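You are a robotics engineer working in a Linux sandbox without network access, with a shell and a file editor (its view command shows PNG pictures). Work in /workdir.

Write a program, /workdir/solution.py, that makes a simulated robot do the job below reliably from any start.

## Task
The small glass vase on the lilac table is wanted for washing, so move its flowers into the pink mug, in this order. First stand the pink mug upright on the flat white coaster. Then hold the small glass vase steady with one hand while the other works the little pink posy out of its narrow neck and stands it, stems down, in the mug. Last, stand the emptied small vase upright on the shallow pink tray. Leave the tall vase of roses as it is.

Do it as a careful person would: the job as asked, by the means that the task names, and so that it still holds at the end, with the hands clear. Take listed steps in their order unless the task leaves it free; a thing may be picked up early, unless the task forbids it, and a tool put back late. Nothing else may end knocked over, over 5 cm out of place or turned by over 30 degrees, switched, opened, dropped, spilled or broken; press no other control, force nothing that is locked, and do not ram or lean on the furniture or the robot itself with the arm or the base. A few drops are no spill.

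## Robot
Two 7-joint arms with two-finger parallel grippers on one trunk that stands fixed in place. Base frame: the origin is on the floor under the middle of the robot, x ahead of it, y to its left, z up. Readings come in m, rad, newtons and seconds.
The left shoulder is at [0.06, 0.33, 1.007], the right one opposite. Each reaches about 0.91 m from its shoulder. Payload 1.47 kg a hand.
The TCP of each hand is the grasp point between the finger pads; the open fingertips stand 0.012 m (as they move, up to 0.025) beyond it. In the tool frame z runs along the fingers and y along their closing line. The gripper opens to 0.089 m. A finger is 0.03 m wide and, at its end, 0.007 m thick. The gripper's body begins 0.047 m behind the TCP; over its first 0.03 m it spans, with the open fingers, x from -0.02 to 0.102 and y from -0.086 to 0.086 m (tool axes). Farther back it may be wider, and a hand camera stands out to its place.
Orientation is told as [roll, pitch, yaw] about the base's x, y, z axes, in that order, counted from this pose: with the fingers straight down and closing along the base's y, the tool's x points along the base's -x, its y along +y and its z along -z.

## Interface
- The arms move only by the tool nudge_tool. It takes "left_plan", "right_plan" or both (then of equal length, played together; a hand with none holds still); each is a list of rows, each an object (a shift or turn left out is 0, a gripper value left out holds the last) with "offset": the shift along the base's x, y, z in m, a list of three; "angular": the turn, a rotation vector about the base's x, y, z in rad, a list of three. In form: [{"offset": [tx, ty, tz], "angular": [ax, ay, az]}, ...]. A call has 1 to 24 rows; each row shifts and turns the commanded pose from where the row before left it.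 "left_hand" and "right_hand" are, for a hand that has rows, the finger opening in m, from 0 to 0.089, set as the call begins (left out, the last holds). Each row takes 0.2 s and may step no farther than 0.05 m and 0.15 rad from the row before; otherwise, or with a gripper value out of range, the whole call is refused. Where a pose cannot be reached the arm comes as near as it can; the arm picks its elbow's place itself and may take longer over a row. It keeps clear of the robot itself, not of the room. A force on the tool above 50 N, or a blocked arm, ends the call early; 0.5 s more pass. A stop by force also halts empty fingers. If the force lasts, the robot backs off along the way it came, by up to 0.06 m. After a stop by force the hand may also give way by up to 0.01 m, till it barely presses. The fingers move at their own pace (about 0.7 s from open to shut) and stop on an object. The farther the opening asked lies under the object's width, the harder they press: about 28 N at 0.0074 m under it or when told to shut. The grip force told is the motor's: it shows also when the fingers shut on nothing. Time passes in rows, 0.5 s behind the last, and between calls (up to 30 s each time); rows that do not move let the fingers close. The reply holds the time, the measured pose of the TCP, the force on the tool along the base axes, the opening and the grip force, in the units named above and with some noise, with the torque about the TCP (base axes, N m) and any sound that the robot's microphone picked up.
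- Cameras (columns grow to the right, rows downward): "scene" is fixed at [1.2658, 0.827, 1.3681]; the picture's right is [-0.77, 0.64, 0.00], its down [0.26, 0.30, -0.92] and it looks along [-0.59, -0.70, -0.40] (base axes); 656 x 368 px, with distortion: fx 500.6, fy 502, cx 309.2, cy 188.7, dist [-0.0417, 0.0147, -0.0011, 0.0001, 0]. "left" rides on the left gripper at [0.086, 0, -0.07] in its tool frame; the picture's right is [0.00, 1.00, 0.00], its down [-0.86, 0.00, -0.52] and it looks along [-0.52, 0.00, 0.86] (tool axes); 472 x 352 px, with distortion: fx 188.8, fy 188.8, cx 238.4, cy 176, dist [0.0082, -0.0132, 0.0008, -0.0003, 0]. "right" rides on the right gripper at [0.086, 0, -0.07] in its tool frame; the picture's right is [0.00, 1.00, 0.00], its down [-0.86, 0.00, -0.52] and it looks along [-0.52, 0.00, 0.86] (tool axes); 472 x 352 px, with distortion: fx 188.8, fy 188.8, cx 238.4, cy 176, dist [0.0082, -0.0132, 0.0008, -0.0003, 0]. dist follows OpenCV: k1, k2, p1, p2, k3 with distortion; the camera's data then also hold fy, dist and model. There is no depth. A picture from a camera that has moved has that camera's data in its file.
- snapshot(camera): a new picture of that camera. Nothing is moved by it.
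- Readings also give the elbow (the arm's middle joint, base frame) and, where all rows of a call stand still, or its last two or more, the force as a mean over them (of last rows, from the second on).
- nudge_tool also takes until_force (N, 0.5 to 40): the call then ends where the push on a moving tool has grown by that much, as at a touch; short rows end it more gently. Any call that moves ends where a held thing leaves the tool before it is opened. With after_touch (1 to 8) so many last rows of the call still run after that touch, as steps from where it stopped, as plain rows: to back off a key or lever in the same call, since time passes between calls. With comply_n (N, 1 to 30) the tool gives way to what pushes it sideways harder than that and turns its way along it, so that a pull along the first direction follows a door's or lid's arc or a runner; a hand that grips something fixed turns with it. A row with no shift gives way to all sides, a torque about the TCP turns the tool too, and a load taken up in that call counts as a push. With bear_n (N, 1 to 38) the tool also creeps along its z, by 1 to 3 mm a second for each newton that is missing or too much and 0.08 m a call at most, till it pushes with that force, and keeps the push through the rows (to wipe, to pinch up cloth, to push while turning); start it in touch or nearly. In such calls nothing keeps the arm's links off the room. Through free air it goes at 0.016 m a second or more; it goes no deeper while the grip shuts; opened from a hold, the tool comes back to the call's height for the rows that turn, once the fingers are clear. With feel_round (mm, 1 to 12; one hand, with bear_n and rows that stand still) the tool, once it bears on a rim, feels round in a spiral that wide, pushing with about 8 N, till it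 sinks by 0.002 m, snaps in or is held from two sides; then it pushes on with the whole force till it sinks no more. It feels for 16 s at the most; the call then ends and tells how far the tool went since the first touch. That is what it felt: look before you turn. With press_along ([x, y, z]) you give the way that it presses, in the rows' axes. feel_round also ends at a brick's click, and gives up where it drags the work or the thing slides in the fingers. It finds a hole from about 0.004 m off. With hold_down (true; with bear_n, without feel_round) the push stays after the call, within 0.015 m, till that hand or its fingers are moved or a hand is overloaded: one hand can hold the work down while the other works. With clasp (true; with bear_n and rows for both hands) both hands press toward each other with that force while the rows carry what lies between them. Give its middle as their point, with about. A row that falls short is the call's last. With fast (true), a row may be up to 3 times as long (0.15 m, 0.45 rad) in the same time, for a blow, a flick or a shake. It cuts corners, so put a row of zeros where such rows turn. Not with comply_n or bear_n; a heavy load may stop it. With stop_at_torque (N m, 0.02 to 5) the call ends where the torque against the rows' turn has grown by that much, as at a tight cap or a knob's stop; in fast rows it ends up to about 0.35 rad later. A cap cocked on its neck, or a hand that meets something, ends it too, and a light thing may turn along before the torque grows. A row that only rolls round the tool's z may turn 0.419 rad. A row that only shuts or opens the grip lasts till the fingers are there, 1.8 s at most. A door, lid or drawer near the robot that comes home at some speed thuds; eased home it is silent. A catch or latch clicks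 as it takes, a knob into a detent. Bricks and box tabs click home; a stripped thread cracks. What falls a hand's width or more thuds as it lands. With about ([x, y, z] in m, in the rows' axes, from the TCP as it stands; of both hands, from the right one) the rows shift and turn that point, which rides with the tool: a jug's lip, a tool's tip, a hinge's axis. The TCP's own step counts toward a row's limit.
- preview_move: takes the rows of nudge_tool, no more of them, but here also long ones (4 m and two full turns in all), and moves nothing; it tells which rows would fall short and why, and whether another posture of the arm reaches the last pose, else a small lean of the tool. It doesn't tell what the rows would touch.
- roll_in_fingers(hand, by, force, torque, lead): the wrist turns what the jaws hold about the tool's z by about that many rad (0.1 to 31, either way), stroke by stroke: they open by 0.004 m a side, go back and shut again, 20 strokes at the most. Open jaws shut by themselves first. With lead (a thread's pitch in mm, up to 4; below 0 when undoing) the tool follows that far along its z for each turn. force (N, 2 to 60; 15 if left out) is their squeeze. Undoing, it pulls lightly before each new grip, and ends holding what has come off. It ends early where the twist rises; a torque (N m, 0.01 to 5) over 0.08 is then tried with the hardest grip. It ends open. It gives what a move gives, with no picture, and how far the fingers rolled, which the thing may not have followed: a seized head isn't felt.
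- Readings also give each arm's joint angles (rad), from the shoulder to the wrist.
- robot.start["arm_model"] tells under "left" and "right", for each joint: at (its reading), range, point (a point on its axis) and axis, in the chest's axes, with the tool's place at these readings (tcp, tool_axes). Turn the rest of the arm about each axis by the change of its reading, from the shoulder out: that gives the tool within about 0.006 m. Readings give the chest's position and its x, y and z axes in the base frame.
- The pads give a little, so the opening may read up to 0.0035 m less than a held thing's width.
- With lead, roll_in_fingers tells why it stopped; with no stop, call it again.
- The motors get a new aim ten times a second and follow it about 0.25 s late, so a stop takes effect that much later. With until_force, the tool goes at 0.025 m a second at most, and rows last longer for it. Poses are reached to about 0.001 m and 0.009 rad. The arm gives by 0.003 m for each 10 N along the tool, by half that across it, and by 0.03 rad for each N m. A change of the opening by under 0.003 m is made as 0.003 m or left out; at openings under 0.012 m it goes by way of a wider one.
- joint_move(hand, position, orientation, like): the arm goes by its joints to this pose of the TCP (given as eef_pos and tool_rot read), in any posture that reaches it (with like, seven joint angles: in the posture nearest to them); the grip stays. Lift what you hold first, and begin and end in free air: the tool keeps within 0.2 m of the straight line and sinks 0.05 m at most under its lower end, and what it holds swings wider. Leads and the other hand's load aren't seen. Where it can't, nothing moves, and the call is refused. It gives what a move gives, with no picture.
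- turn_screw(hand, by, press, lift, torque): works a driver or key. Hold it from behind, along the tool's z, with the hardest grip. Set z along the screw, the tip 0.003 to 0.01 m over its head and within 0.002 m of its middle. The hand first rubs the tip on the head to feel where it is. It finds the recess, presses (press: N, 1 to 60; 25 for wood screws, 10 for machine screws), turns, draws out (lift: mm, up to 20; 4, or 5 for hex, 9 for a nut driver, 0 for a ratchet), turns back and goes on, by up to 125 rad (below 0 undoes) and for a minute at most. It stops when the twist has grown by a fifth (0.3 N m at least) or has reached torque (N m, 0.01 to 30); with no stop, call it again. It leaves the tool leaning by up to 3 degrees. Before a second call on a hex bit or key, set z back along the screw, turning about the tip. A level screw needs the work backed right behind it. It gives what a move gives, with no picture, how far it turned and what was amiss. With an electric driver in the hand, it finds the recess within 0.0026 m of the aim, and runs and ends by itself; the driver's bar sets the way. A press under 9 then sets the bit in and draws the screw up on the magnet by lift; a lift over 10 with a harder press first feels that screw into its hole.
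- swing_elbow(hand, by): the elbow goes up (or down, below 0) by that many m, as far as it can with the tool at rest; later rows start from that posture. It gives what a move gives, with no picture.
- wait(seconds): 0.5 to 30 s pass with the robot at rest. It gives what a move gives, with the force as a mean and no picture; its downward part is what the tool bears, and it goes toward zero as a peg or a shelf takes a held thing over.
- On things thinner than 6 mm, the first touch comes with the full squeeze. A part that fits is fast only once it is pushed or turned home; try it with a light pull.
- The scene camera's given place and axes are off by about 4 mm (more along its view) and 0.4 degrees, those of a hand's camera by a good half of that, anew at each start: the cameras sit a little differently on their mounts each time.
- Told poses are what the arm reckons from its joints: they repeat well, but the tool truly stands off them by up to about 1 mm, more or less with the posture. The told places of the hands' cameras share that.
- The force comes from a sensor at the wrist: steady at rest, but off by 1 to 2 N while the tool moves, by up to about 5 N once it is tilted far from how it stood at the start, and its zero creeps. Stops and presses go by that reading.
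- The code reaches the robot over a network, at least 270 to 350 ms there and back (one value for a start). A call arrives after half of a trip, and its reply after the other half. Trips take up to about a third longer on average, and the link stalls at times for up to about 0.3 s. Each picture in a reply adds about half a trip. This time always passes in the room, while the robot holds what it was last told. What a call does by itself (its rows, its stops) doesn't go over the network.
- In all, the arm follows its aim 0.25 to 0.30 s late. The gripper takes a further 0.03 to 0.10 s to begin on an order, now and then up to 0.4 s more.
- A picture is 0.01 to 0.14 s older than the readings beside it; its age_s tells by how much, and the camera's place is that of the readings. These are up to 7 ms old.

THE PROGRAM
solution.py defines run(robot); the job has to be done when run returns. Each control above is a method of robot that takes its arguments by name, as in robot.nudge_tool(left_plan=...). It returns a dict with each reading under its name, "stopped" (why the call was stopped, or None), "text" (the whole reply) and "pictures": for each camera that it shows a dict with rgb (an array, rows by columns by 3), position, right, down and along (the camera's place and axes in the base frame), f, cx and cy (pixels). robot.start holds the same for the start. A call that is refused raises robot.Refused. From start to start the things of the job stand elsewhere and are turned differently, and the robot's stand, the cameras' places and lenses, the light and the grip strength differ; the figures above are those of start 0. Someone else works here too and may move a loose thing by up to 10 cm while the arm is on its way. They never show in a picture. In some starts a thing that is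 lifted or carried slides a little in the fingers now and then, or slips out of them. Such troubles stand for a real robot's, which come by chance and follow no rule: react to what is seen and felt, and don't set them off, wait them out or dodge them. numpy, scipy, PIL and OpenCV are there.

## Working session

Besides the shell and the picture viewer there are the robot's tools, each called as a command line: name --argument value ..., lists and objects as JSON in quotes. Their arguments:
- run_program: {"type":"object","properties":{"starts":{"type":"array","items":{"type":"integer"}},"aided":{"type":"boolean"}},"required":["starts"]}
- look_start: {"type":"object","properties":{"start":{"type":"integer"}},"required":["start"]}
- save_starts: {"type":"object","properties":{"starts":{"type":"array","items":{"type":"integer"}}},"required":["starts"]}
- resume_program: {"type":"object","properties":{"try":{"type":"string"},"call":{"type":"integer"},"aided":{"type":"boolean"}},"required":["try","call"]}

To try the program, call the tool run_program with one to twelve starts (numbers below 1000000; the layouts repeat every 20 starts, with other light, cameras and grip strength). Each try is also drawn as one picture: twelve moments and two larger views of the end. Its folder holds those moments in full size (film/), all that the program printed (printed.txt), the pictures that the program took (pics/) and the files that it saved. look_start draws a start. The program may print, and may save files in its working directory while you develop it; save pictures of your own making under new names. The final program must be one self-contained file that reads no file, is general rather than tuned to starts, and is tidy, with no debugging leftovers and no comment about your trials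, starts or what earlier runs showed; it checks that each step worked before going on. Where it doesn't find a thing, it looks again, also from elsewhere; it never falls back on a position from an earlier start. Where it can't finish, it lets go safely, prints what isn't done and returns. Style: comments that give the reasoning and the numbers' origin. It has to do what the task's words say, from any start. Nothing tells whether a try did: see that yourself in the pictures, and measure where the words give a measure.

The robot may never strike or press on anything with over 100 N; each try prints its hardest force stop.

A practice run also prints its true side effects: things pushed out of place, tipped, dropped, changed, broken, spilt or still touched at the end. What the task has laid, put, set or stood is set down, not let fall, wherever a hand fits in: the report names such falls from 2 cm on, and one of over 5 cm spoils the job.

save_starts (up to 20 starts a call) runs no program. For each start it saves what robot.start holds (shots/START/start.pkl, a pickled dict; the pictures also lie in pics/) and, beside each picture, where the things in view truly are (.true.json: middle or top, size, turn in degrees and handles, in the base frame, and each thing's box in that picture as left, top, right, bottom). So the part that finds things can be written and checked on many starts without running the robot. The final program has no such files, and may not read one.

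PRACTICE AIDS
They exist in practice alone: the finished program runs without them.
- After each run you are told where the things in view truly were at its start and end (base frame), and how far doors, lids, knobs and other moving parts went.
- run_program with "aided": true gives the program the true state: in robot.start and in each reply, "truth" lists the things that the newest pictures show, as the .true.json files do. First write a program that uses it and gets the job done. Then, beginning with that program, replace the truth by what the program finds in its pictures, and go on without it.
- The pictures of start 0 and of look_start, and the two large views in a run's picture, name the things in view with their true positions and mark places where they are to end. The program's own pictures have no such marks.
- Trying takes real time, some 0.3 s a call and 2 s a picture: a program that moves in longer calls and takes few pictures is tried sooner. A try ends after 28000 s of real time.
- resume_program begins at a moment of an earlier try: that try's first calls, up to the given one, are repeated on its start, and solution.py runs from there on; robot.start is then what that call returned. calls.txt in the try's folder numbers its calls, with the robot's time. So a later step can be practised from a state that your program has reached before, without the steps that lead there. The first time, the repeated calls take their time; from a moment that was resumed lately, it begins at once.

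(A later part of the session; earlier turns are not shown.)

View /workdir/pics/z.png

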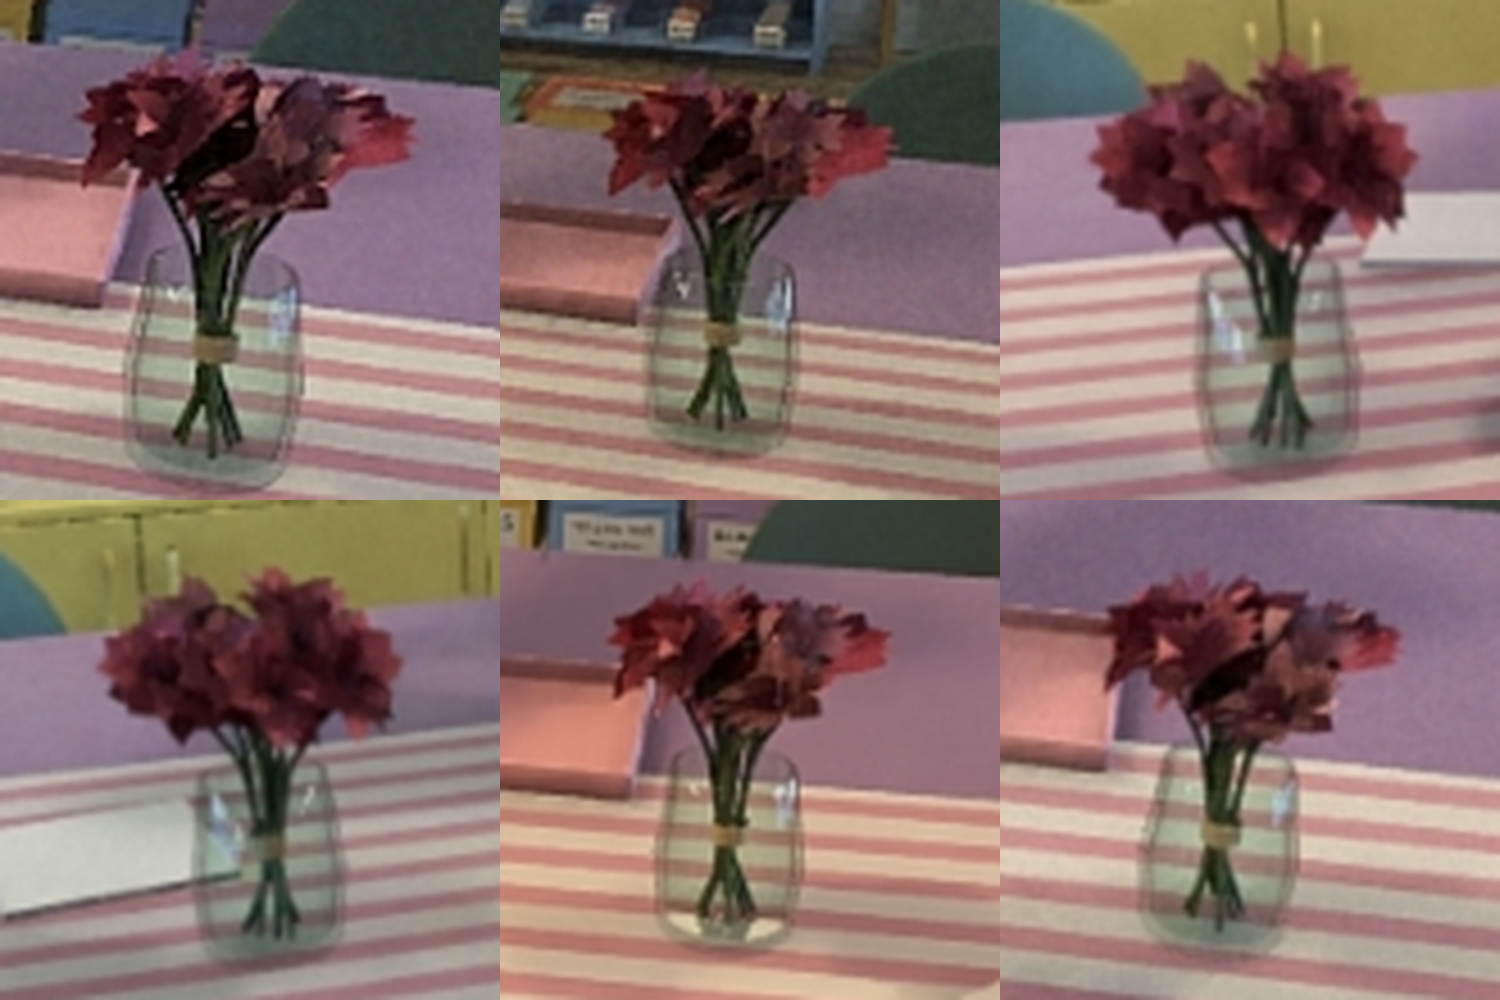

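View /workdir/pics/h.png

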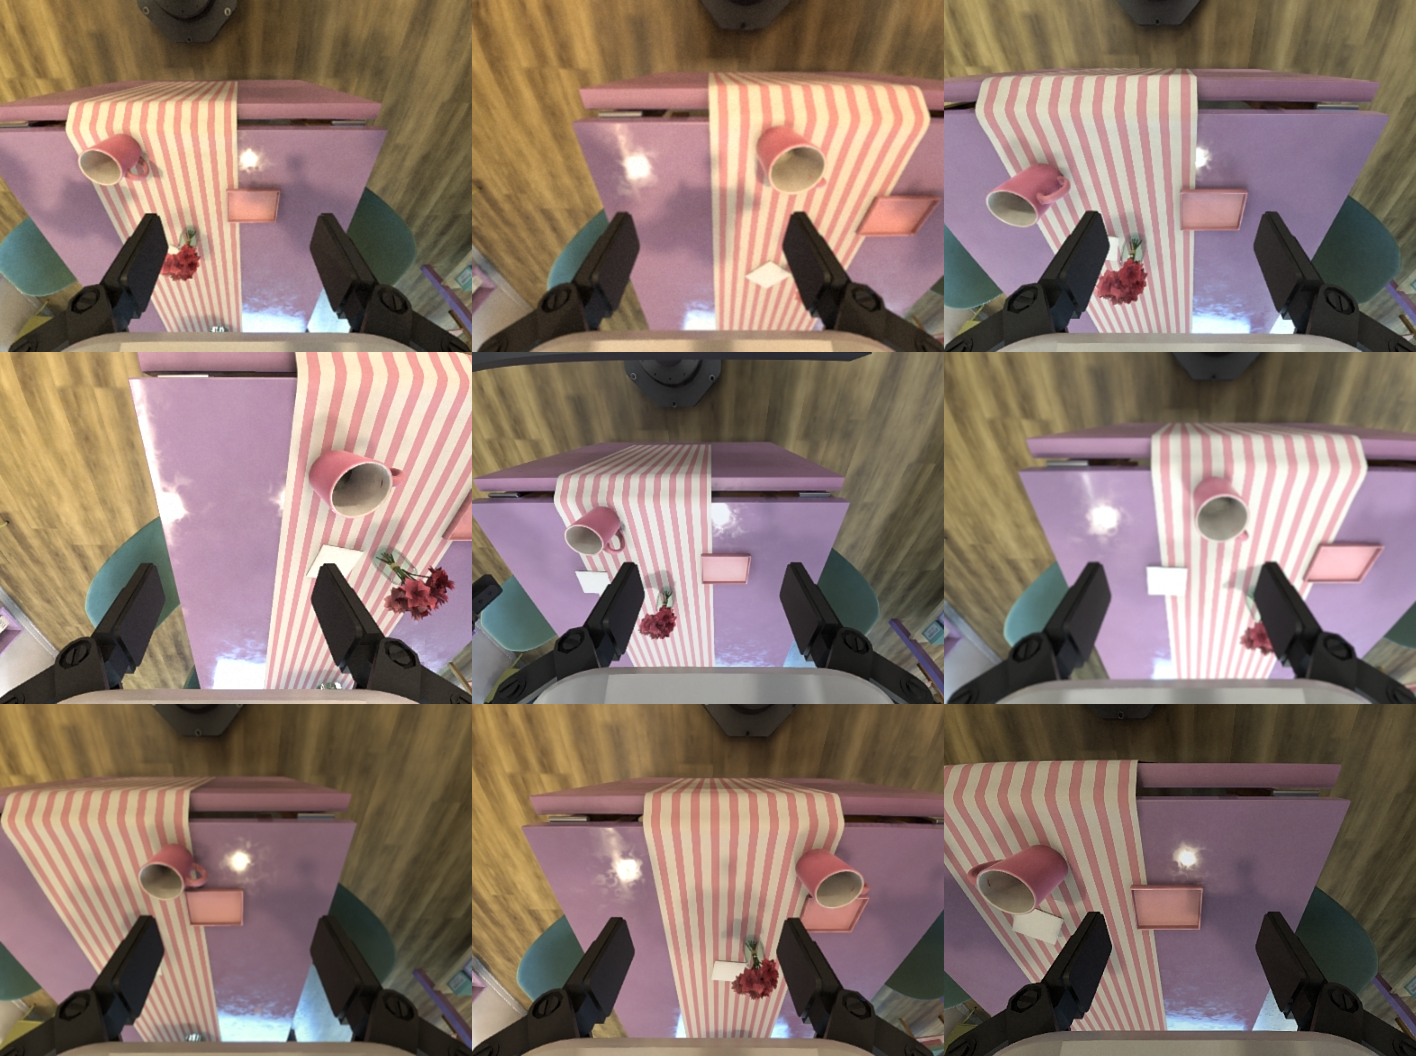

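```bash
mkdir -p /workdir/dev; cd /workdir/dev; cat > kin.py <<'E'
import numpy as np, pickle, json
from scipy.spatial.transform import Rotation as Rot
def fk(m,q,chest=np.array([0,0,1.007])):
    R=np.eye(3);t=np.zeros(3);P=[];A=[]
    for p,a,q0,qi in zip(m['point'],m['axis'],m['at'],q):
        p=np.array(p);a=np.array(a);a=a/np.linalg.norm(a)
        P.append(R@p+t+chest);A.append(R@a)
        r=Rot.from_rotvec(a*(qi-q0)).as_matrix()
        t=t+R@(p-r@p);R=R@r
    return R@np.array(m['tcp'])+t+chest,R@np.array(m['tool_axes']).T,np.array(P),np.array(A)
def ik(m,p,R,q0,n=200):
    q=np.array(q0,float);rg=np.array(m['range'])
    for i in range(n):
        x,Rx,P,A=fk(m,q)
        e=np.r_[p-x,0.3*Rot.from_matrix(R@Rx.T).as_rotvec()]
        if np.linalg.norm(e)<1e-4:break
        J=np.vstack([np.cross(A,x-P).T,0.3*A.T])
        dq=J.T@np.linalg.solve(J@J.T+1e-4*np.eye(6),e)
        dq*=min(1,0.3/np.abs(dq).max())
        q=np.clip(q+dq,rg[:,0],rg[:,1])
    return q,np.linalg.norm(e)
def tool(yaw,pitch,up=True):
    z=np.array([np.cos(yaw)*np.cos(pitch),np.sin(yaw)*np.cos(pitch),-np.sin(pitch)])
    x=np.array([np.cos(yaw)*np.sin(pitch),np.sin(yaw)*np.sin(pitch),np.cos(pitch)])
    if not up:x=-x
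    return np.c_[x,np.cross(z,x),z]
def truth(i):
    th={}
    for c in ['scene','left','right']:
        for t in json.load(open(f'/workdir/shots/{i}/pics/000_{c}.true.json'))['things']: th.setdefault(t['name'],t)
    return th
def start(i): return pickle.load(open(f'/workdir/shots/{i}/start.pkl','rb'))
E
cat > reach.py <<'E'
from kin import *
S={'left':np.array([.06,.33,1.007]),'right':np.array([.06,-.33,1.007])}
m=start(0)['arm_model']['right']
P=np.array(m['point']);print(np.linalg.norm(P[3]-P[1]),np.linalg.norm(P[4]-P[3]),P[6]-P[5],np.array(m['tcp'])-P[6])
def margin(h,p,yaw,pitch):
    z=tool(yaw,pitch)[:,2]; c=p-0.247*z-S[h]
    al=c@z; r=np.linalg.norm(c-al*z)
    return 0.648-np.hypot(al,r-0.076)
for i in range(20):
    th=truth(i);c=np.array(th['coaster']['centre']);v=np.array(th['small glass vase']['centre']);mg=np.array(th['staff mug']['top'])
    d=v-c
    out=f"{i:2d} c={c[:2]} dv={np.hypot(*d[:2]):.3f} ang={np.degrees(np.arctan2(d[1],d[0])):5.0f} "
    for h in S:
        p=np.r_[c[:2],0.845];yaw=np.arctan2(*(p-S[h])[1::-1])
        ok=[k for k in range(0,91,5) if margin(h,p,yaw,np.radians(k))>0.004]
        oy=[k for k in range(-90,91,5) if margin(h,p,np.radians(k),np.radians(35))>0.004]
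        out+=f"| {h} yaw0={np.degrees(yaw):4.0f} pitch {ok[:1]+ok[-1:]} yaw@35 {oy[:1]+oy[-1:]} "
    print(out)
E
python3 reach.py
```

```text
0.29763066038296526 0.35111760138164533 [ 0.0574  0.05   -0.097 ] [ 1.000e-04  0.000e+00 -1.498e-01]
 0 c=[ 0.608 -0.142] dv=0.233 ang=   35 | left yaw0= -41 pitch [0, 85] yaw@35 [-90, 40] | right yaw0=  19 pitch [0, 90] yaw@35 [-90, 90] 
 1 c=[ 0.709 -0.283] dv=0.227 ang=   80 | left yaw0= -43 pitch [] yaw@35 [] | right yaw0=   4 pitch [0, 90] yaw@35 [-90, 90] 
 2 c=[0.877 0.018] dv=0.146 ang=  150 | left yaw0= -21 pitch [0, 40] yaw@35 [-40, 0] | right yaw0=  23 pitch [] yaw@35 [] 
 3 c=[ 0.821 -0.059] dv=0.122 ang=  126 | left yaw0= -27 pitch [0, 50] yaw@35 [-60, 10] | right yaw0=  20 pitch [0, 65] yaw@35 [-35, 75] 
 4 c=[ 0.778 -0.11 ] dv=0.104 ang=  106 | left yaw0= -32 pitch [0, 55] yaw@35 [-70, 10] | right yaw0=  17 pitch [0, 80] yaw@35 [-55, 90] 
 5 c=[ 0.709 -0.182] dv=0.226 ang=   80 | left yaw0= -38 pitch [0, 60] yaw@35 [-85, 10] | right yaw0=  13 pitch [0, 90] yaw@35 [-80, 90] 
 6 c=[ 0.755 -0.068] dv=0.108 ang=   93 | left yaw0= -30 pitch [0, 65] yaw@35 [-85, 25] | right yaw0=  21 pitch [0, 80] yaw@35 [-50, 90] 
 7 c=[ 0.709 -0.182] dv=0.226 ang=   80 | left yaw0= -38 pitch [0, 60] yaw@35 [-85, 10] | right yaw0=  13 pitch [0, 90] yaw@35 [-80, 90] 
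 8 c=[ 0.674 -0.084] dv=0.237 ang=   71 | left yaw0= -34 pitch [0, 80] yaw@35 [-90, 40] | right yaw0=  22 pitch [0, 90] yaw@35 [-75, 90] 
 9 c=[ 0.809 -0.07 ] dv=0.125 ang=  118 | left yaw0= -28 pitch [0, 50] yaw@35 [-65, 10] | right yaw0=  19 pitch [0, 70] yaw@35 [-40, 80] 
10 c=[ 0.874 -0.125] dv=0.140 ang=  152 | left yaw0= -29 pitch [] yaw@35 [] | right yaw0=  14 pitch [0, 55] yaw@35 [-30, 55] 
11 c=[ 0.886 -0.115] dv=0.147 ang=  158 | left yaw0= -28 pitch [] yaw@35 [] | right yaw0=  15 pitch [0, 50] yaw@35 [-20, 50] 
12 c=[ 0.637 -0.003] dv=0.146 ang=   39 | left yaw0= -30 pitch [0, 90] yaw@35 [-90, 65] | right yaw0=  30 pitch [0, 90] yaw@35 [-65, 90] 
13 c=[ 0.708 -0.131] dv=0.225 ang=   79 | left yaw0= -35 pitch [0, 70] yaw@35 [-90, 25] | right yaw0=  17 pitch [0, 90] yaw@35 [-75, 90] 
14 c=[ 0.802 -0.07 ] dv=0.122 ang=  115 | left yaw0= -28 pitch [0, 55] yaw@35 [-70, 10] | right yaw0=  19 pitch [0, 70] yaw@35 [-40, 80] 
15 c=[ 0.841 -0.11 ] dv=0.108 ang=  112 | left yaw0= -29 pitch [] yaw@35 [] | right yaw0=  16 pitch [0, 65] yaw@35 [-35, 70] 
16 c=[ 0.703 -0.278] dv=0.239 ang=   66 | left yaw0= -43 pitch [0, 30] yaw@35 [] | right yaw0=   5 pitch [0, 90] yaw@35 [-90, 90] 
17 c=[ 0.834 -0.075] dv=0.142 ang=  126 | left yaw0= -28 pitch [0, 40] yaw@35 [-50, -5] | right yaw0=  18 pitch [0, 65] yaw@35 [-35, 70] 
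18 c=[ 0.786 -0.064] dv=0.110 ang=  109 | left yaw0= -28 pitch [0, 60] yaw@35 [-75, 20] | right yaw0=  20 pitch [0, 75] yaw@35 [-45, 85] 
19 c=[ 0.7   -0.073] dv=0.124 ang=   66 | left yaw0= -32 pitch [0, 80] yaw@35 [-90, 35] | right yaw0=  22 pitch [0, 90] yaw@35 [-65, 90] 
```

```bash
cd /workdir/dev; cat > explib.py <<'E'
import numpy as np, pickle, json, time
from scipy.spatial.transform import Rotation as Rot
R0=np.diag([-1.,1.,-1.])
def fk(m,q,chest=np.array([0,0,1.007])):
    R=np.eye(3);t=np.zeros(3);P=[];A=[]
    for p,a,q0,qi in zip(m['point'],m['axis'],m['at'],q):
        p=np.array(p);a=np.array(a);a=a/np.linalg.norm(a)
        P.append(R@p+t+chest);A.append(R@a)
        r=Rot.from_rotvec(a*(qi-q0)).as_matrix()
        t=t+R@(p-r@p);R=R@r
    return R@np.array(m['tcp'])+t+chest,R@np.array(m['tool_axes']).T,np.array(P),np.array(A)
def tool(yaw,pitch):
    yaw,pitch=np.radians([yaw,pitch])
    z=np.array([np.cos(yaw)*np.cos(pitch),np.sin(yaw)*np.cos(pitch),-np.sin(pitch)])
    x=np.array([np.cos(yaw)*np.sin(pitch),np.sin(yaw)*np.sin(pitch),np.cos(pitch)])
    return np.c_[x,np.cross(z,x),z]
class X:
    def __init__(s,robot):
        s.r=robot; s.st=dict(robot.start); s.th={}; s.take(robot.start)
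    def take(s,rep):
        s.st.update(rep); s.last=rep
        for t in rep.get('truth') or []:
            s.th[t['name']]=t
        return rep
    def pose(s,h):
        return np.array(s.st[h+'_eef_pos']),Rot.from_euler('xyz',s.st[h+'_tool_rot']).as_matrix()@R0
    def show(s,h,tag=''):
        st=s.st
        print(tag,h,'t',st['clock'],'p',st[h+'_eef_pos'],'F',st[h+'_force'],'T',st[h+'_torque'],'o',st[h+'_opening'],'g',st[h+'_finger_force'],'stop',s.last.get('stopped'))
    def things(s,*names):
        for n in names:
            t=s.th.get(n)
            if t: print('    ',n,t.get('centre'),t['size'],'yaw',t['yaw'],'tilt',t.get('tilt'),t.get('foot_top_z'))
    def go(s,h,p=None,R=None,o=None,step=0.03,rstep=0.12,hold=0,**kw):
        p0,Rc=s.pose(h)
        d=np.zeros(3) if p is None else np.array(p)-p0
        w=np.zeros(3) if R is None else Rot.from_matrix(R@Rc.T).as_rotvec()
        n=int(max(1,np.ceil(np.linalg.norm(d)/step),np.ceil(np.linalg.norm(w)/rstep)))
        rows=[{'offset':(d/n).tolist(),'angular':(w/n).tolist()}]*n+[{'offset':[0,0,0]}]*hold
        while rows:
            a={h+'_plan':rows[:24]}; rows=rows[24:]
            if o is not None:a[h+'_hand']=float(o)
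            rep=s.take(s.r.nudge_tool(**a,**kw))
            if rep['stopped']:break
        return rep
    def rel(s,h,d,**kw): return s.go(h,s.pose(h)[0]+np.array(d),**kw)
    def grip(s,h,o,n=3): return s.take(s.r.nudge_tool(**{h+'_plan':[{'offset':[0,0,0]}]*n,h+'_hand':float(o)}))
    def jm(s,h,p,R,like=None):
        a=dict(hand=h,position=list(map(float,p)),orientation=Rot.from_matrix(R@R0.T).as_euler('xyz').tolist())
        if like is not None:a['like']=list(like)
        return s.take(s.r.joint_move(**a))
    def snap(s,c): return s.take(s.r.snapshot(camera=c))
E
cat > e1.py <<'E'
def run(robot):
    x=X(robot)
    print(type(robot.start['truth']), robot.start['truth'] if not isinstance(robot.start['truth'],list) else robot.start['truth'][:1])
    v=np.array(x.th['small glass vase']['centre'])
    rep=x.jm('left',[0.45,0.30,1.05],tool(-25,45),like=[0.5,0,0,1.3,0,0.6,0.3]); print(rep['text']); print(rep.keys())
    rep=x.jm('right',[0.45,-0.30,1.05],tool(25,45),like=[0.5,0,0,1.3,0,0.6,0.3]); print(rep['text'])
    R=tool(-25,25)
    rep=x.go('left',v+[0,0,.06]-0.2*R[:,2],R); print(rep['text']); print(rep.keys(), list(rep['pictures']))
    R=tool(-25,10)
    rep=x.go('left',v+[0,0,.045]-0.12*R[:,2],R); print(rep['text'])
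    x.snap('left'); x.snap('scene')
    rep=x.go('left',v+[0,0,.045]-0.07*R[:,2],R); x.show('left')
    x.snap('left'); x.snap('scene')
    x.things('pink posy','small glass vase')
E
cat explib.py e1.py > ../solution.py
```

```text
(no output)
```

run_program --starts '[13]' --aided true

```text
start 13: the program ran to its end; ended at 14 s after 9 calls; force stops 0; side effects: none; picture: runs/002_start13/film.png
truly, at the start (base frame, m): mug middle [0.52, -0.106, 0.809], turned 164.0 degrees; coaster middle [0.708, -0.131, 0.764], turned -91.0 degrees; small glass vase middle [0.75, 0.09, 0.795], turned -90.0 degrees; pink posy middle [0.75, 0.084, 0.835], turned -90.0 degrees; staff mug top [0.538, -0.112, 0.768], turned 164.0 degrees; nib drying tray middle [0.65, 0.27, 0.768], turned -90.0 degrees
truly, at the end (base frame, m): mug middle [0.52, -0.106, 0.809], turned 164.0 degrees; coaster middle [0.708, -0.131, 0.764], turned -91.0 degrees; small glass vase middle [0.75, 0.09, 0.795], turned -90.0 degrees; pink posy middle [0.75, 0.084, 0.835], turned -90.0 degrees; staff mug top [0.538, -0.112, 0.768], turned 164.0 degrees; nib drying tray middle [0.65, 0.27, 0.768], turned -90.0 degrees
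truly, parts that move: lilac table near leaf first support bar slides from 0 (shut) to 420 (open) mm: 0 at the start, 0 to 0 on the way, 0 at the end; lilac table near leaf second support bar slides from 0 (shut) to 420 (open) mm: 0 at the start, 0 to 0 on the way, 0 at the end
ht_opening: 0.0888
right_finger_force: 0.1
right_joint angles: [-0.305, -0.794, 0.234, 2.714, 0.913, 0.681, -1.1]
right_elbow: [-0.1021, -0.2659, 1.249]
chest position: [-0.0001, 0.0001, 1.0068]
chest axes: [[1.0, 0.0, 0.0], [0.0, 1.0, 0.0], [0.0, 0.0, 1.0]]
clock: 8.4
left_eef_pos: [0.5869, 0.1671, 0.9388]
left_tool_rot: [0.0, 1.135, 2.705]
left_force: [0.1, -0.4, 0.1]
left_torque: [0.01, 0.02, 0.04]
left_opening: 0.0888
left_finger_force: 0.0
left_joint angles: [-0.211, 0.035, 0.497, 2.328, 2.773, 0.368, -2.875]
left_elbow: [0.1199, 0.3169, 1.298]
right_eef_pos: [0.45, -0.3004, 1.0499]
right_tool_rot: [0.002, 0.782, -2.7]
right_force: [0.2, -0.2, -0.2]
right_torque: [0.02, 0.0, 0.03]
right_opening: 0.0888
right_finger_force: 0.0
right_joint angles: [-0.305, -0.794, 0.23, 2.712, 0.909, 0.682, -1.101]
right_elbow: [-0.1021, -0.2659, 1.249]
left joints allow a turn about the tool's z of: [0.175, -5.934]
chest position: [0.0, 0.0001, 1.0068]
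chest axes: [[1.0, 0.0, -0.0001], [0.0, 1.0, 0.0], [0.0001, 0.0, 1.0]]
dict_keys(['stopped', 'text', 'clock', 'left_eef_pos', 'left_tool_rot', 'left_force', 'left_torque', 'left_opening', 'left_finger_force', 'left_joint angles', 'left_elbow', 'right_eef_pos', 'right_tool_rot', 'right_force', 'right_torque', 'right_opening', 'right_finger_force', 'right_joint angles', 'right_elbow', "left joints allow a turn about the tool's z of", 'chest position', 'chest axes', 'truth', 'pictures']) []
clock: 10.2
left_eef_pos: [0.6419, 0.14, 0.8611]
left_tool_rot: [0.003, 1.393, 2.703]
left_force: [0.0, -0.2, -0.2]
left_torque: [-0.01, -0.02, 0.02]
left_opening: 0.0888
left_finger_force: 0.1
left_joint angles: [0.236, 0.414, 0.023, 2.279, 2.922, 0.951, -3.053]
left_elbow: [0.2209, 0.29, 1.254]
right_eef_pos: [0.4499, -0.3004, 1.05]
right_tool_rot: [0.002, 0.782, -2.7]
right_force: [-0.1, -0.2, 0.0]
right_torque: [0.02, -0.02, 0.02]
right_opening: 0.0888
right_finger_force: 0.1
right_joint angles: [-0.305, -0.794, 0.23, 2.712, 0.909, 0.682, -1.101]
right_elbow: [-0.1021, -0.2659, 1.249]
left joints allow a turn about the tool's z of: [0.0, -6.283]
chest position: [-0.0001, 0.0001, 1.0068]
chest axes: [[1.0, 0.0, 0.0], [0.0, 1.0, 0.0], [0.0, 0.0, 1.0]]
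 left t 12.7 p [0.6874, 0.119, 0.8521] F [0.1, -0.4, 0.0] T [0.0, 0.01, 0.04] o 0.0888 g 0.0 stop None
     pink posy [0.75, 0.084, 0.835] [0.103, 0.105, 0.134] yaw -90.0 tilt 0 [0.768, 0.902]
     small glass vase [0.75, 0.09, 0.795] [0.058, 0.055, 0.068] yaw -90.0 tilt 0 [0.761, 0.829]
```

```bash
cd /workdir; ls -R runs/002_start13 | head -40; cat runs/002_start13/calls.txt | cut -c1-200; grep joint runs/002_start13/printed.txt | head -4; cat > dev/mont.py <<'E'
import sys
from PIL import Image
# mont.py out cols scale file[:x0,y0,x1,y1] ...
out,cols,sc=sys.argv[1],int(sys.argv[2]),float(sys.argv[3]);ims=[]
for a in sys.argv[4:]:
    f,*c=a.split(':');im=Image.open(f).convert('RGB')
    if c: im=im.crop(tuple(map(int,c[0].split(','))))
    ims.append(im.resize((int(im.width*sc),int(im.height*sc)),Image.LANCZOS))
w=max(i.width for i in ims);h=max(i.height for i in ims)
W=Image.new('RGB',(w*cols,h*-(-len(ims)//cols)))
for j,im in enumerate(ims):W.paste(im,((j%cols)*w,(j//cols)*h))
W.save(out)
E
python3 dev/mont.py pics/a.png 2 1.1 $(ls runs/002_start13/pics/*.png | tail -4)
```

```text
runs/002_start13:
calls.txt
film
film.png
pics
printed.txt
solution.py

runs/002_start13/film:
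00_0s.png
01_0s.png
02_6s.png
03_6s.png
04_6s.png
05_11s.png
06_11s.png
07_14s.png
08_14s.png
09_14s.png
10_14s.png
11_14s.png

runs/002_start13/pics:
000_left.json
000_left.png
000_right.json
000_right.png
000_scene.json
000_scene.png
006_left.json
006_left.png
007_scene.json
007_scene.png
009_left.json
009_left.png
010_scene.json
010_scene.png
1 2.8 s joint_move
2 5.9 s joint_move
3 8.4 s nudge_tool
4 10.2 s nudge_tool
5 10.5 s snapshot
6 11.1 s snapshot
7 12.7 s nudge_tool
8 13.1 s snapshot
9 13.7 s snapshot
left_joint angles: [-0.309, -0.794, 0.237, 2.714, 0.92, 0.679, -1.101]
right_joint angles: [1.497, -0.391, -0.887, 2.0, -0.305, 1.401, -2.44]
dict_keys(['stopped', 'text', 'clock', 'left_eef_pos', 'left_tool_rot', 'left_force', 'left_torque', 'left_opening', 'left_finger_force', 'left_joint angles', 'left_elbow', 'right_eef_pos', 'right_tool_rot', 'right_force', 'right_torque', 'right_opening', 'right_finger_force', 'right_joint angles', 'right_elbow', 'chest position', 'chest axes', 'truth', 'pictures'])
left_joint angles: [-0.309, -0.798, 0.237, 2.714, 0.916, 0.682, -1.098]
```

View /workdir/pics/a.png

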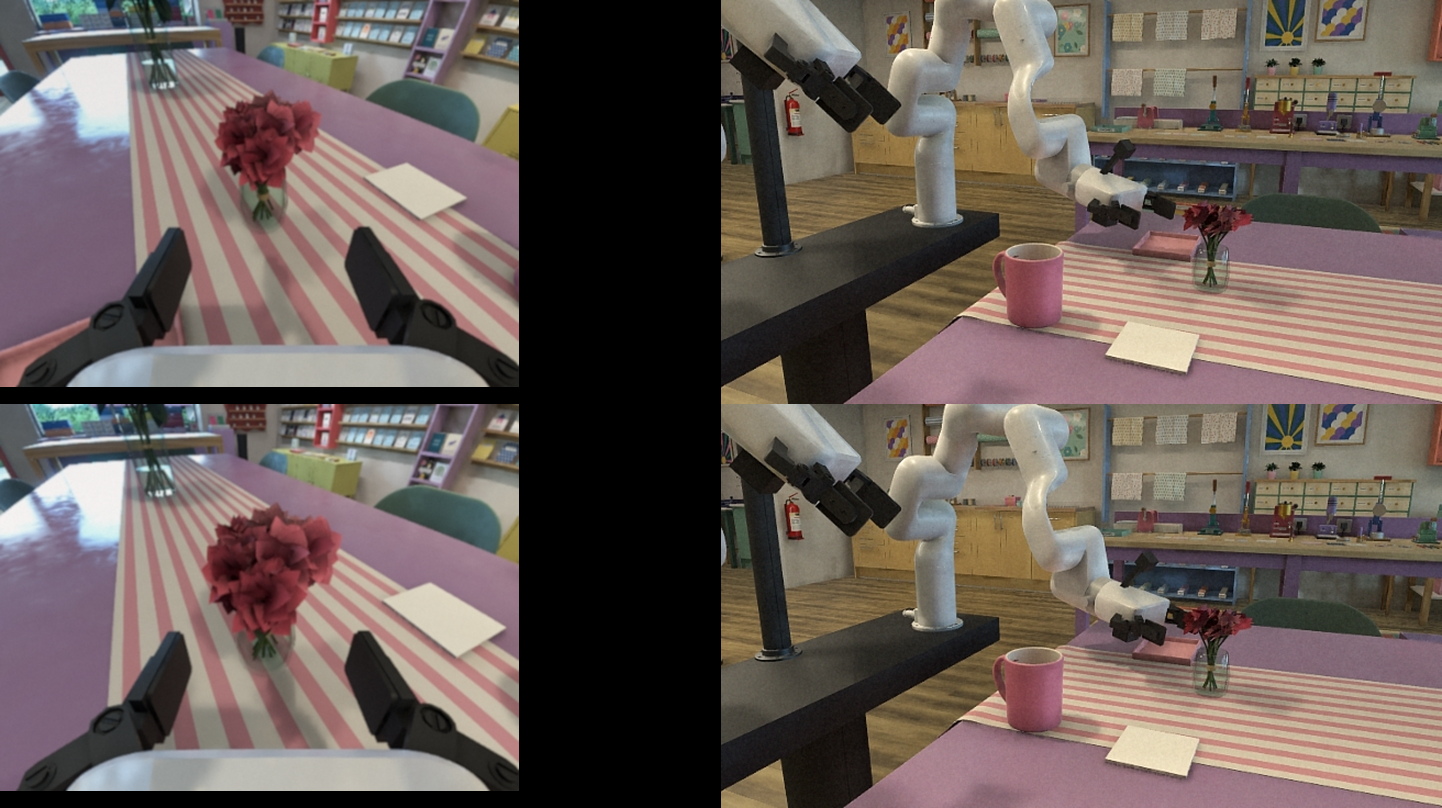

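```bash
cd /workdir/dev; cat > e2.py <<'E'
def run(robot):
    x=X(robot)
    v=np.array(x.th['small glass vase']['centre'])
    rep=x.jm('left',[0.50,0.25,1.0],tool(-30,60),like=[0.5,0,0,1.3,0,0.6,0.3]); print(rep['left_joint angles'])
    rep=x.jm('right',[0.50,-0.25,1.0],tool(30,60),like=[0.5,0,0,1.3,0,0.6,0.3]); print(rep['right_joint angles'])
    R=tool(-30,15)
    rep=x.go('left',v+[0,0,-.005]-0.12*R[:,2],R); print(rep['left_joint angles'])
    rep=x.go('left',v+[0,0,-.005],R,step=0.01); print(rep['left_joint angles']); x.show('left')
    x.things('pink posy','small glass vase')
    for o in [0.064,0.060,0.056,0.052]:
        x.grip('left',o); x.show('left'); x.things('pink posy','small glass vase')
    x.snap('scene')
    x.things('pink posy','small glass vase')
    R=tool(30,60)
    top=np.array([v[0],v[1],0.93])
    rep=x.go('right',top,R,o=0.0); print(rep['right_joint angles']); x.show('right')
    for i in range(16):
        rep=x.rel('right',[0,0,-0.004],step=0.002,until_force=1.5); x.show('right'); x.things('pink posy')
        if rep['stopped']: print(rep['stopped']);break
    x.snap('scene')
E
cat explib.py e2.py > ../solution.py
```

```text
(no output)
```

run_program --starts '[13]' --aided true

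```text
start 13: the program ran to its end; ended at 32 s after 15 calls; force stops 0; side effects: bud vase is still touched; posy is still touched; runner is still touched; picture: runs/003_start13/film.png
truly, at the start (base frame, m): mug middle [0.52, -0.106, 0.809], turned 164.0 degrees; coaster middle [0.708, -0.131, 0.764], turned -91.0 degrees; small glass vase middle [0.75, 0.09, 0.795], turned -90.0 degrees; pink posy middle [0.75, 0.084, 0.835], turned -90.0 degrees; staff mug top [0.538, -0.112, 0.768], turned 164.0 degrees; nib drying tray middle [0.65, 0.27, 0.768], turned -90.0 degrees
truly, at the end (base frame, m): mug middle [0.52, -0.106, 0.809], turned 164.0 degrees; coaster middle [0.708, -0.131, 0.764], turned -91.0 degrees; small glass vase middle [0.748, 0.089, 0.795], turned -91.0 degrees; pink posy middle [0.748, 0.082, 0.835], turned -93.0 degrees; staff mug top [0.538, -0.112, 0.768], turned 164.0 degrees; nib drying tray middle [0.65, 0.27, 0.768], turned -90.0 degrees; lilac table near leaf second support bar middle [0.817, -0.21, 0.691], slid to 0.0 (shut 0.0, open 0.42); lilac table near leaf first support bar middle [0.817, 0.39, 0.691], slid to 0.0 (shut 0.0, open 0.42)
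truly, parts that move: lilac table near leaf second support bar slides from 0 (shut) to 420 (open) mm: 0 at the start, 0 to 0 on the way, 0 at the end; lilac table near leaf first support bar slides from 0 (shut) to 420 (open) mm: 0 at the start, 0 to 0 on the way, 0 at the end
 [0.75, 0.084, 0.835] [0.103, 0.105, 0.134] yaw -90.0 tilt 0 [0.768, 0.902]
     small glass vase [0.75, 0.09, 0.795] [0.058, 0.055, 0.068] yaw -90.0 tilt 0 [0.761, 0.829]
 left t 16.0 p [0.75, 0.0895, 0.7919] F [0.0, -0.4, 3.4] T [0.18, 0.27, 0.04] o 0.0601 g 0.5 stop None
     pink posy [0.75, 0.084, 0.835] [0.103, 0.105, 0.134] yaw -90.0 tilt 0 [0.768, 0.902]
     small glass vase [0.75, 0.09, 0.795] [0.058, 0.055, 0.068] yaw -90.0 tilt 0 [0.761, 0.829]
 left t 18.1 p [0.7497, 0.0892, 0.792] F [0.3, -0.1, 2.0] T [0.16, 0.16, 0.0] o 0.0571 g 18.9 stop None
     pink posy [0.749, 0.082, 0.835] [0.103, 0.105, 0.134] yaw -91.0 tilt 0 [0.768, 0.902]
     small glass vase [0.749, 0.088, 0.795] [0.058, 0.055, 0.068] yaw -91.0 tilt 0 [0.761, 0.829]
 left t 19.6 p [0.7489, 0.0889, 0.7921] F [0.8, 0.3, 2.5] T [0.09, 0.08, -0.06] o 0.0571 g 19.3 stop None
     pink posy [0.748, 0.082, 0.835] [0.103, 0.105, 0.134] yaw -91.0 tilt 0 [0.768, 0.902]
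     small glass vase [0.748, 0.088, 0.795] [0.058, 0.055, 0.068] yaw -91.0 tilt 0 [0.761, 0.829]
     pink posy [0.748, 0.082, 0.835] [0.103, 0.105, 0.134] yaw -91.0 tilt 0 [0.768, 0.902]
     small glass vase [0.748, 0.088, 0.795] [0.058, 0.055, 0.068] yaw -91.0 tilt 0 [0.761, 0.829]
[0.358, 0.986, 0.396, 0.909, -0.456, 0.782, 0.213]
 right t 24.9 p [0.7503, 0.0902, 0.9304] F [-0.1, -0.2, -0.1] T [0.03, -0.01, 0.01] o 0.0 g 20.5 stop None
 right t 26.4 p [0.7504, 0.0899, 0.927] F [-0.1, -0.2, -0.1] T [0.02, -0.01, 0.0] o 0.0 g 20.1 stop None
     pink posy [0.748, 0.082, 0.835] [0.103, 0.105, 0.134] yaw -91.0 tilt 0 [0.768, 0.902]
 right t 28.7 p [0.7505, 0.0898, 0.9225] F [-0.1, -0.2, -0.2] T [0.04, -0.02, 0.03] o 0.0 g 20.1 stop None
     pink posy [0.748, 0.082, 0.835] [0.103, 0.105, 0.134] yaw -91.0 tilt 0 [0.768, 0.902]
 right t 30.2 p [0.7505, 0.0904, 0.9182] F [0.0, -0.3, 0.0] T [0.03, 0.0, 0.02] o 0.0 g 19.9 stop None
     pink posy [0.749, 0.082, 0.835] [0.103, 0.105, 0.134] yaw -92.0 tilt 0 [0.767, 0.903]
 right t 31.7 p [0.7502, 0.0909, 0.9179] F [-0.1, -0.3, 0.0] T [0.05, -0.01, 0.01] o 0.0 g 20.5 stop stopped in row 3 (right hand): the force on the tool changed by as much as was asked; the commanded pose now lies on the row's line, as far along as the tool got
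     pink posy [0.748, 0.082, 0.835] [0.103, 0.105, 0.134] yaw -93.0 tilt 0 [0.767, 0.902]
stopped in row 3 (right hand): the force on the tool changed by as much as was asked; the commanded pose now lies on the row's line, as far along as the tool got
```

```bash
cd /workdir; head -12 runs/003_start13/printed.txt | cut -c1-220; cat runs/003_start13/calls.txt | tr '\n' ';'; python3 dev/mont.py pics/a.png 1 2.5 $(ls runs/003_start13/pics/*scene.png | tail -1):200,50,600,320
```

```text
[-0.342, -0.435, 0.435, 2.494, 0.667, 0.656, -0.88]
[-0.325, -0.431, 0.419, 2.496, 0.651, 0.649, -0.867]
[0.012, 0.524, 0.194, 2.192, 2.749, 0.871, -3.077]
[0.353, 0.84, -0.077, 1.691, 2.787, 0.726, -2.873]
 left t 12.4 p [0.7501, 0.0895, 0.792] F [-1.7, 0.3, 6.0] T [0.34, 0.51, 0.09] o 0.0888 g 0.1 stop None
     pink posy [0.75, 0.084, 0.835] [0.103, 0.105, 0.134] yaw -90.0 tilt 0 [0.768, 0.902]
     small glass vase [0.75, 0.09, 0.795] [0.058, 0.055, 0.068] yaw -90.0 tilt 0 [0.761, 0.829]
 left t 14.5 p [0.7499, 0.0893, 0.7919] F [-0.4, 0.3, 4.3] T [0.25, 0.34, 0.02] o 0.064 g 0.1 stop None
     pink posy [0.75, 0.084, 0.835] [0.103, 0.105, 0.134] yaw -90.0 tilt 0 [0.768, 0.902]
     small glass vase [0.75, 0.09, 0.795] [0.058, 0.055, 0.068] yaw -90.0 tilt 0 [0.761, 0.829]
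 left t 16.0 p [0.75, 0.0895, 0.7919] F [0.0, -0.4, 3.4] T [0.18, 0.27, 0.04] o 0.0601 g 0.5 stop None
     pink posy [0.75, 0.084, 0.835] [0.103, 0.105, 0.134] yaw -90.0 tilt 0 [0.768, 0.902]
1 3.0 s joint_move;2 6.2 s joint_move;3 8.9 s nudge_tool;4 12.4 s nudge_tool;5 14.5 s nudge_tool;6 16.0 s nudge_tool;7 18.1 s nudge_tool;8 19.6 s nudge_tool;9 20.0 s snapshot;10 24.9 s nudge_tool;11 26.4 s nudge_tool;12 28.7 s nudge_tool;13 30.2 s nudge_tool;14 31.7 s nudge_tool;15 32.1 s snapshot;
```

View /workdir/pics/a.png

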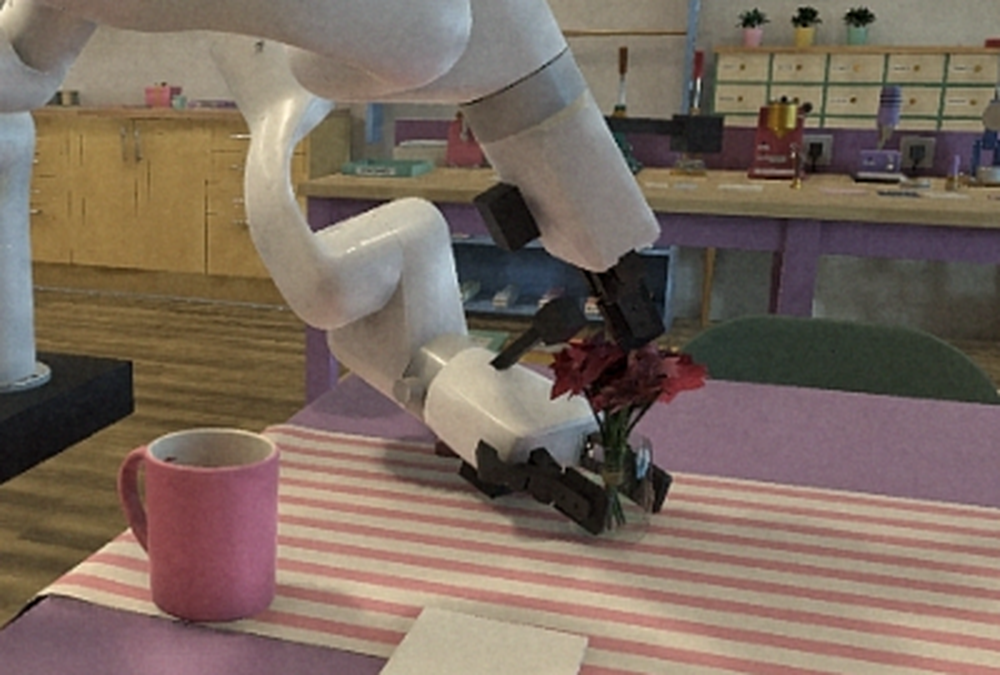

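```bash
cd /workdir/dev; cat > e3.py <<'E'
def run(robot):
    x=X(robot)
    def P(tag):
        t=x.th['pink posy'];u=x.th['small glass vase'];s=x.st
        print(tag,'F',s[h+'_force'],'o',s[h+'_opening'],'g',s[h+'_finger_force'],'posy',t['centre'],t['yaw'],t['tilt'],'vase',u['centre'],u['tilt'],'STOP' if x.last['stopped'] else '')
    h='left'
    v=np.array(x.th['small glass vase']['centre'])
    rep=x.jm('left',[0.60,0.30,0.95],tool(-60,10),like=[0.3,0.4,0,1.9,2.2,0.8,-2.2]); print(rep['left_joint angles'])
    for yaw in [-60,-90,-30]:
        v=np.array(x.th['small glass vase']['centre'])
        R=tool(yaw,0);g=np.array([v[0],v[1],0.846])
        rep=x.go(h,g-0.10*R[:,2],R,o=0.05); print(yaw,rep['left_joint angles'])
        x.snap('scene')
        for d in [0.06,0.05,0.04,0.03,0.02,0.01]:
            x.go(h,g-d*R[:,2],R,step=0.004); P(d)
        x.snap('scene');x.snap('left')
        for o in [0.04,0.034,0.028,0.022,0.016,0.012]:
            x.grip(h,o,1);P(o)
            if x.st[h+'_finger_force']>8:break
        x.snap('scene');x.snap('left')
        x.grip(h,0.05,1);P('open')
        x.go(h,g-0.1*R[:,2],R,step=0.008); P('out')
E
cat explib.py e3.py > ../solution.py
```

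```text
(no output)
```

run_program --starts '[13]' --aided true

```text
start 13: the program ran to its end; ended at 90 s after 60 calls; force stops 0; side effects: none; picture: runs/004_start13/film.png
truly, at the start (base frame, m): mug middle [0.52, -0.106, 0.809], turned 164.0 degrees; coaster middle [0.708, -0.131, 0.764], turned -91.0 degrees; small glass vase middle [0.75, 0.09, 0.795], turned -90.0 degrees; pink posy middle [0.75, 0.084, 0.835], turned -90.0 degrees; staff mug top [0.538, -0.112, 0.768], turned 164.0 degrees; nib drying tray middle [0.65, 0.27, 0.768], turned -90.0 degrees
truly, at the end (base frame, m): mug middle [0.52, -0.106, 0.809], turned 164.0 degrees; coaster middle [0.708, -0.131, 0.764], turned -91.0 degrees; small glass vase middle [0.759, 0.085, 0.795], turned -95.0 degrees; pink posy middle [0.773, 0.072, 0.834], turned -68.0 degrees; staff mug top [0.538, -0.112, 0.768], turned 164.0 degrees; nib drying tray middle [0.65, 0.27, 0.768], turned -90.0 degrees; lilac table near leaf first support bar middle [0.817, 0.39, 0.691], slid to 0.0 (shut 0.0, open 0.42); lilac table near leaf second support bar middle [0.817, -0.21, 0.691], slid to 0.0 (shut 0.0, open 0.42)
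truly, parts that move: lilac table near leaf first support bar slides from 0 (shut) to 420 (open) mm: 0 at the start, 0 to 0 on the way, 0 at the end; lilac table near leaf second support bar slides from 0 (shut) to 420 (open) mm: 0 at the start, 0 to 0 on the way, 0 at the end
, 0.834] -61.0 22 vase [0.754, 0.09, 0.795] 0 
0.01 F [0.1, 0.2, 0.1] o 0.0496 g 0.1 posy [0.761, 0.07, 0.835] -60.0 22 vase [0.755, 0.09, 0.795] 0 
0.04 F [0.3, 0.4, 0.1] o 0.0397 g 0.2 posy [0.759, 0.07, 0.834] -59.0 22 vase [0.754, 0.09, 0.795] 1 
0.034 F [0.3, 0.1, 0.0] o 0.034 g 0.0 posy [0.753, 0.069, 0.837] -67.0 21 vase [0.754, 0.09, 0.795] 0 
0.028 F [0.3, 0.4, 0.2] o 0.0283 g 0.1 posy [0.755, 0.068, 0.836] -67.0 22 vase [0.754, 0.089, 0.795] 0 
0.022 F [0.2, 0.2, 0.1] o 0.0225 g 0.1 posy [0.754, 0.068, 0.838] -55.0 25 vase [0.754, 0.09, 0.795] 0 
0.016 F [-0.1, 0.4, 0.2] o 0.0168 g 1.0 posy [0.755, 0.067, 0.838] -55.0 25 vase [0.755, 0.089, 0.795] 1 
0.012 F [0.1, 0.0, 0.1] o 0.0147 g 9.4 posy [0.755, 0.066, 0.838] -53.0 26 vase [0.756, 0.089, 0.795] 1 
open F [0.4, 0.2, -0.1] o 0.05 g 0.0 posy [0.745, 0.069, 0.843] -53.0 27 vase [0.755, 0.089, 0.795] 0 
out F [0.2, 0.1, 0.1] o 0.05 g 0.0 posy [0.745, 0.073, 0.834] -94.0 21 vase [0.756, 0.089, 0.795] 0 
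-30 [0.12, 0.607, 0.068, 2.19, 2.772, 1.236, -3.06]
0.06 F [0.1, -0.3, -0.2] o 0.05 g 0.1 posy [0.756, 0.07, 0.834] -96.0 20 vase [0.756, 0.089, 0.795] 0 
0.05 F [-0.1, -0.4, -0.1] o 0.05 g 0.1 posy [0.759, 0.07, 0.834] -98.0 19 vase [0.756, 0.089, 0.795] 0 
0.04 F [0.1, -0.6, -0.2] o 0.05 g 0.0 posy [0.758, 0.07, 0.834] -101.0 20 vase [0.756, 0.089, 0.795] 0 
0.03 F [0.2, -0.7, -0.1] o 0.05 g 0.1 posy [0.758, 0.07, 0.834] -102.0 20 vase [0.756, 0.089, 0.795] 0 
0.02 F [0.3, -0.8, 0.1] o 0.05 g 0.0 posy [0.759, 0.07, 0.834] -101.0 20 vase [0.756, 0.089, 0.795] 0 
0.01 F [-0.1, -0.7, 0.1] o 0.05 g 0.0 posy [0.764, 0.067, 0.834] -88.0 20 vase [0.757, 0.085, 0.795] 0 
0.04 F [0.2, -0.4, -0.1] o 0.0399 g 0.0 posy [0.767, 0.07, 0.835] -86.0 20 vase [0.757, 0.085, 0.795] 0 
0.034 F [0.0, -0.3, -0.1] o 0.0336 g 0.0 posy [0.773, 0.073, 0.835] -68.0 21 vase [0.758, 0.087, 0.795] 0 
0.028 F [0.1, -0.5, -0.4] o 0.0275 g 0.2 posy [0.775, 0.075, 0.837] -63.0 22 vase [0.758, 0.087, 0.795] 0 
0.022 F [0.1, -0.4, -0.1] o 0.0216 g 0.1 posy [0.775, 0.075, 0.837] -62.0 22 vase [0.758, 0.087, 0.795] 0 
0.016 F [0.0, -0.3, -0.2] o 0.016 g 0.3 posy [0.776, 0.073, 0.837] -66.0 23 vase [0.758, 0.086, 0.795] 1 
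0.012 F [0.1, -0.1, -0.2] o 0.012 g 4.3 posy [0.777, 0.072, 0.838] -70.0 23 vase [0.759, 0.084, 0.795] 1 
open F [0.2, -0.5, -0.2] o 0.0496 g 0.1 posy [0.774, 0.073, 0.834] -65.0 21 vase [0.759, 0.085, 0.795] 0 
out F [0.4, -0.5, 0.0] o 0.0496 g 0.0 posy [0.773, 0.072, 0.834] -68.0 21 vase [0.759, 0.085, 0.795] 0
```

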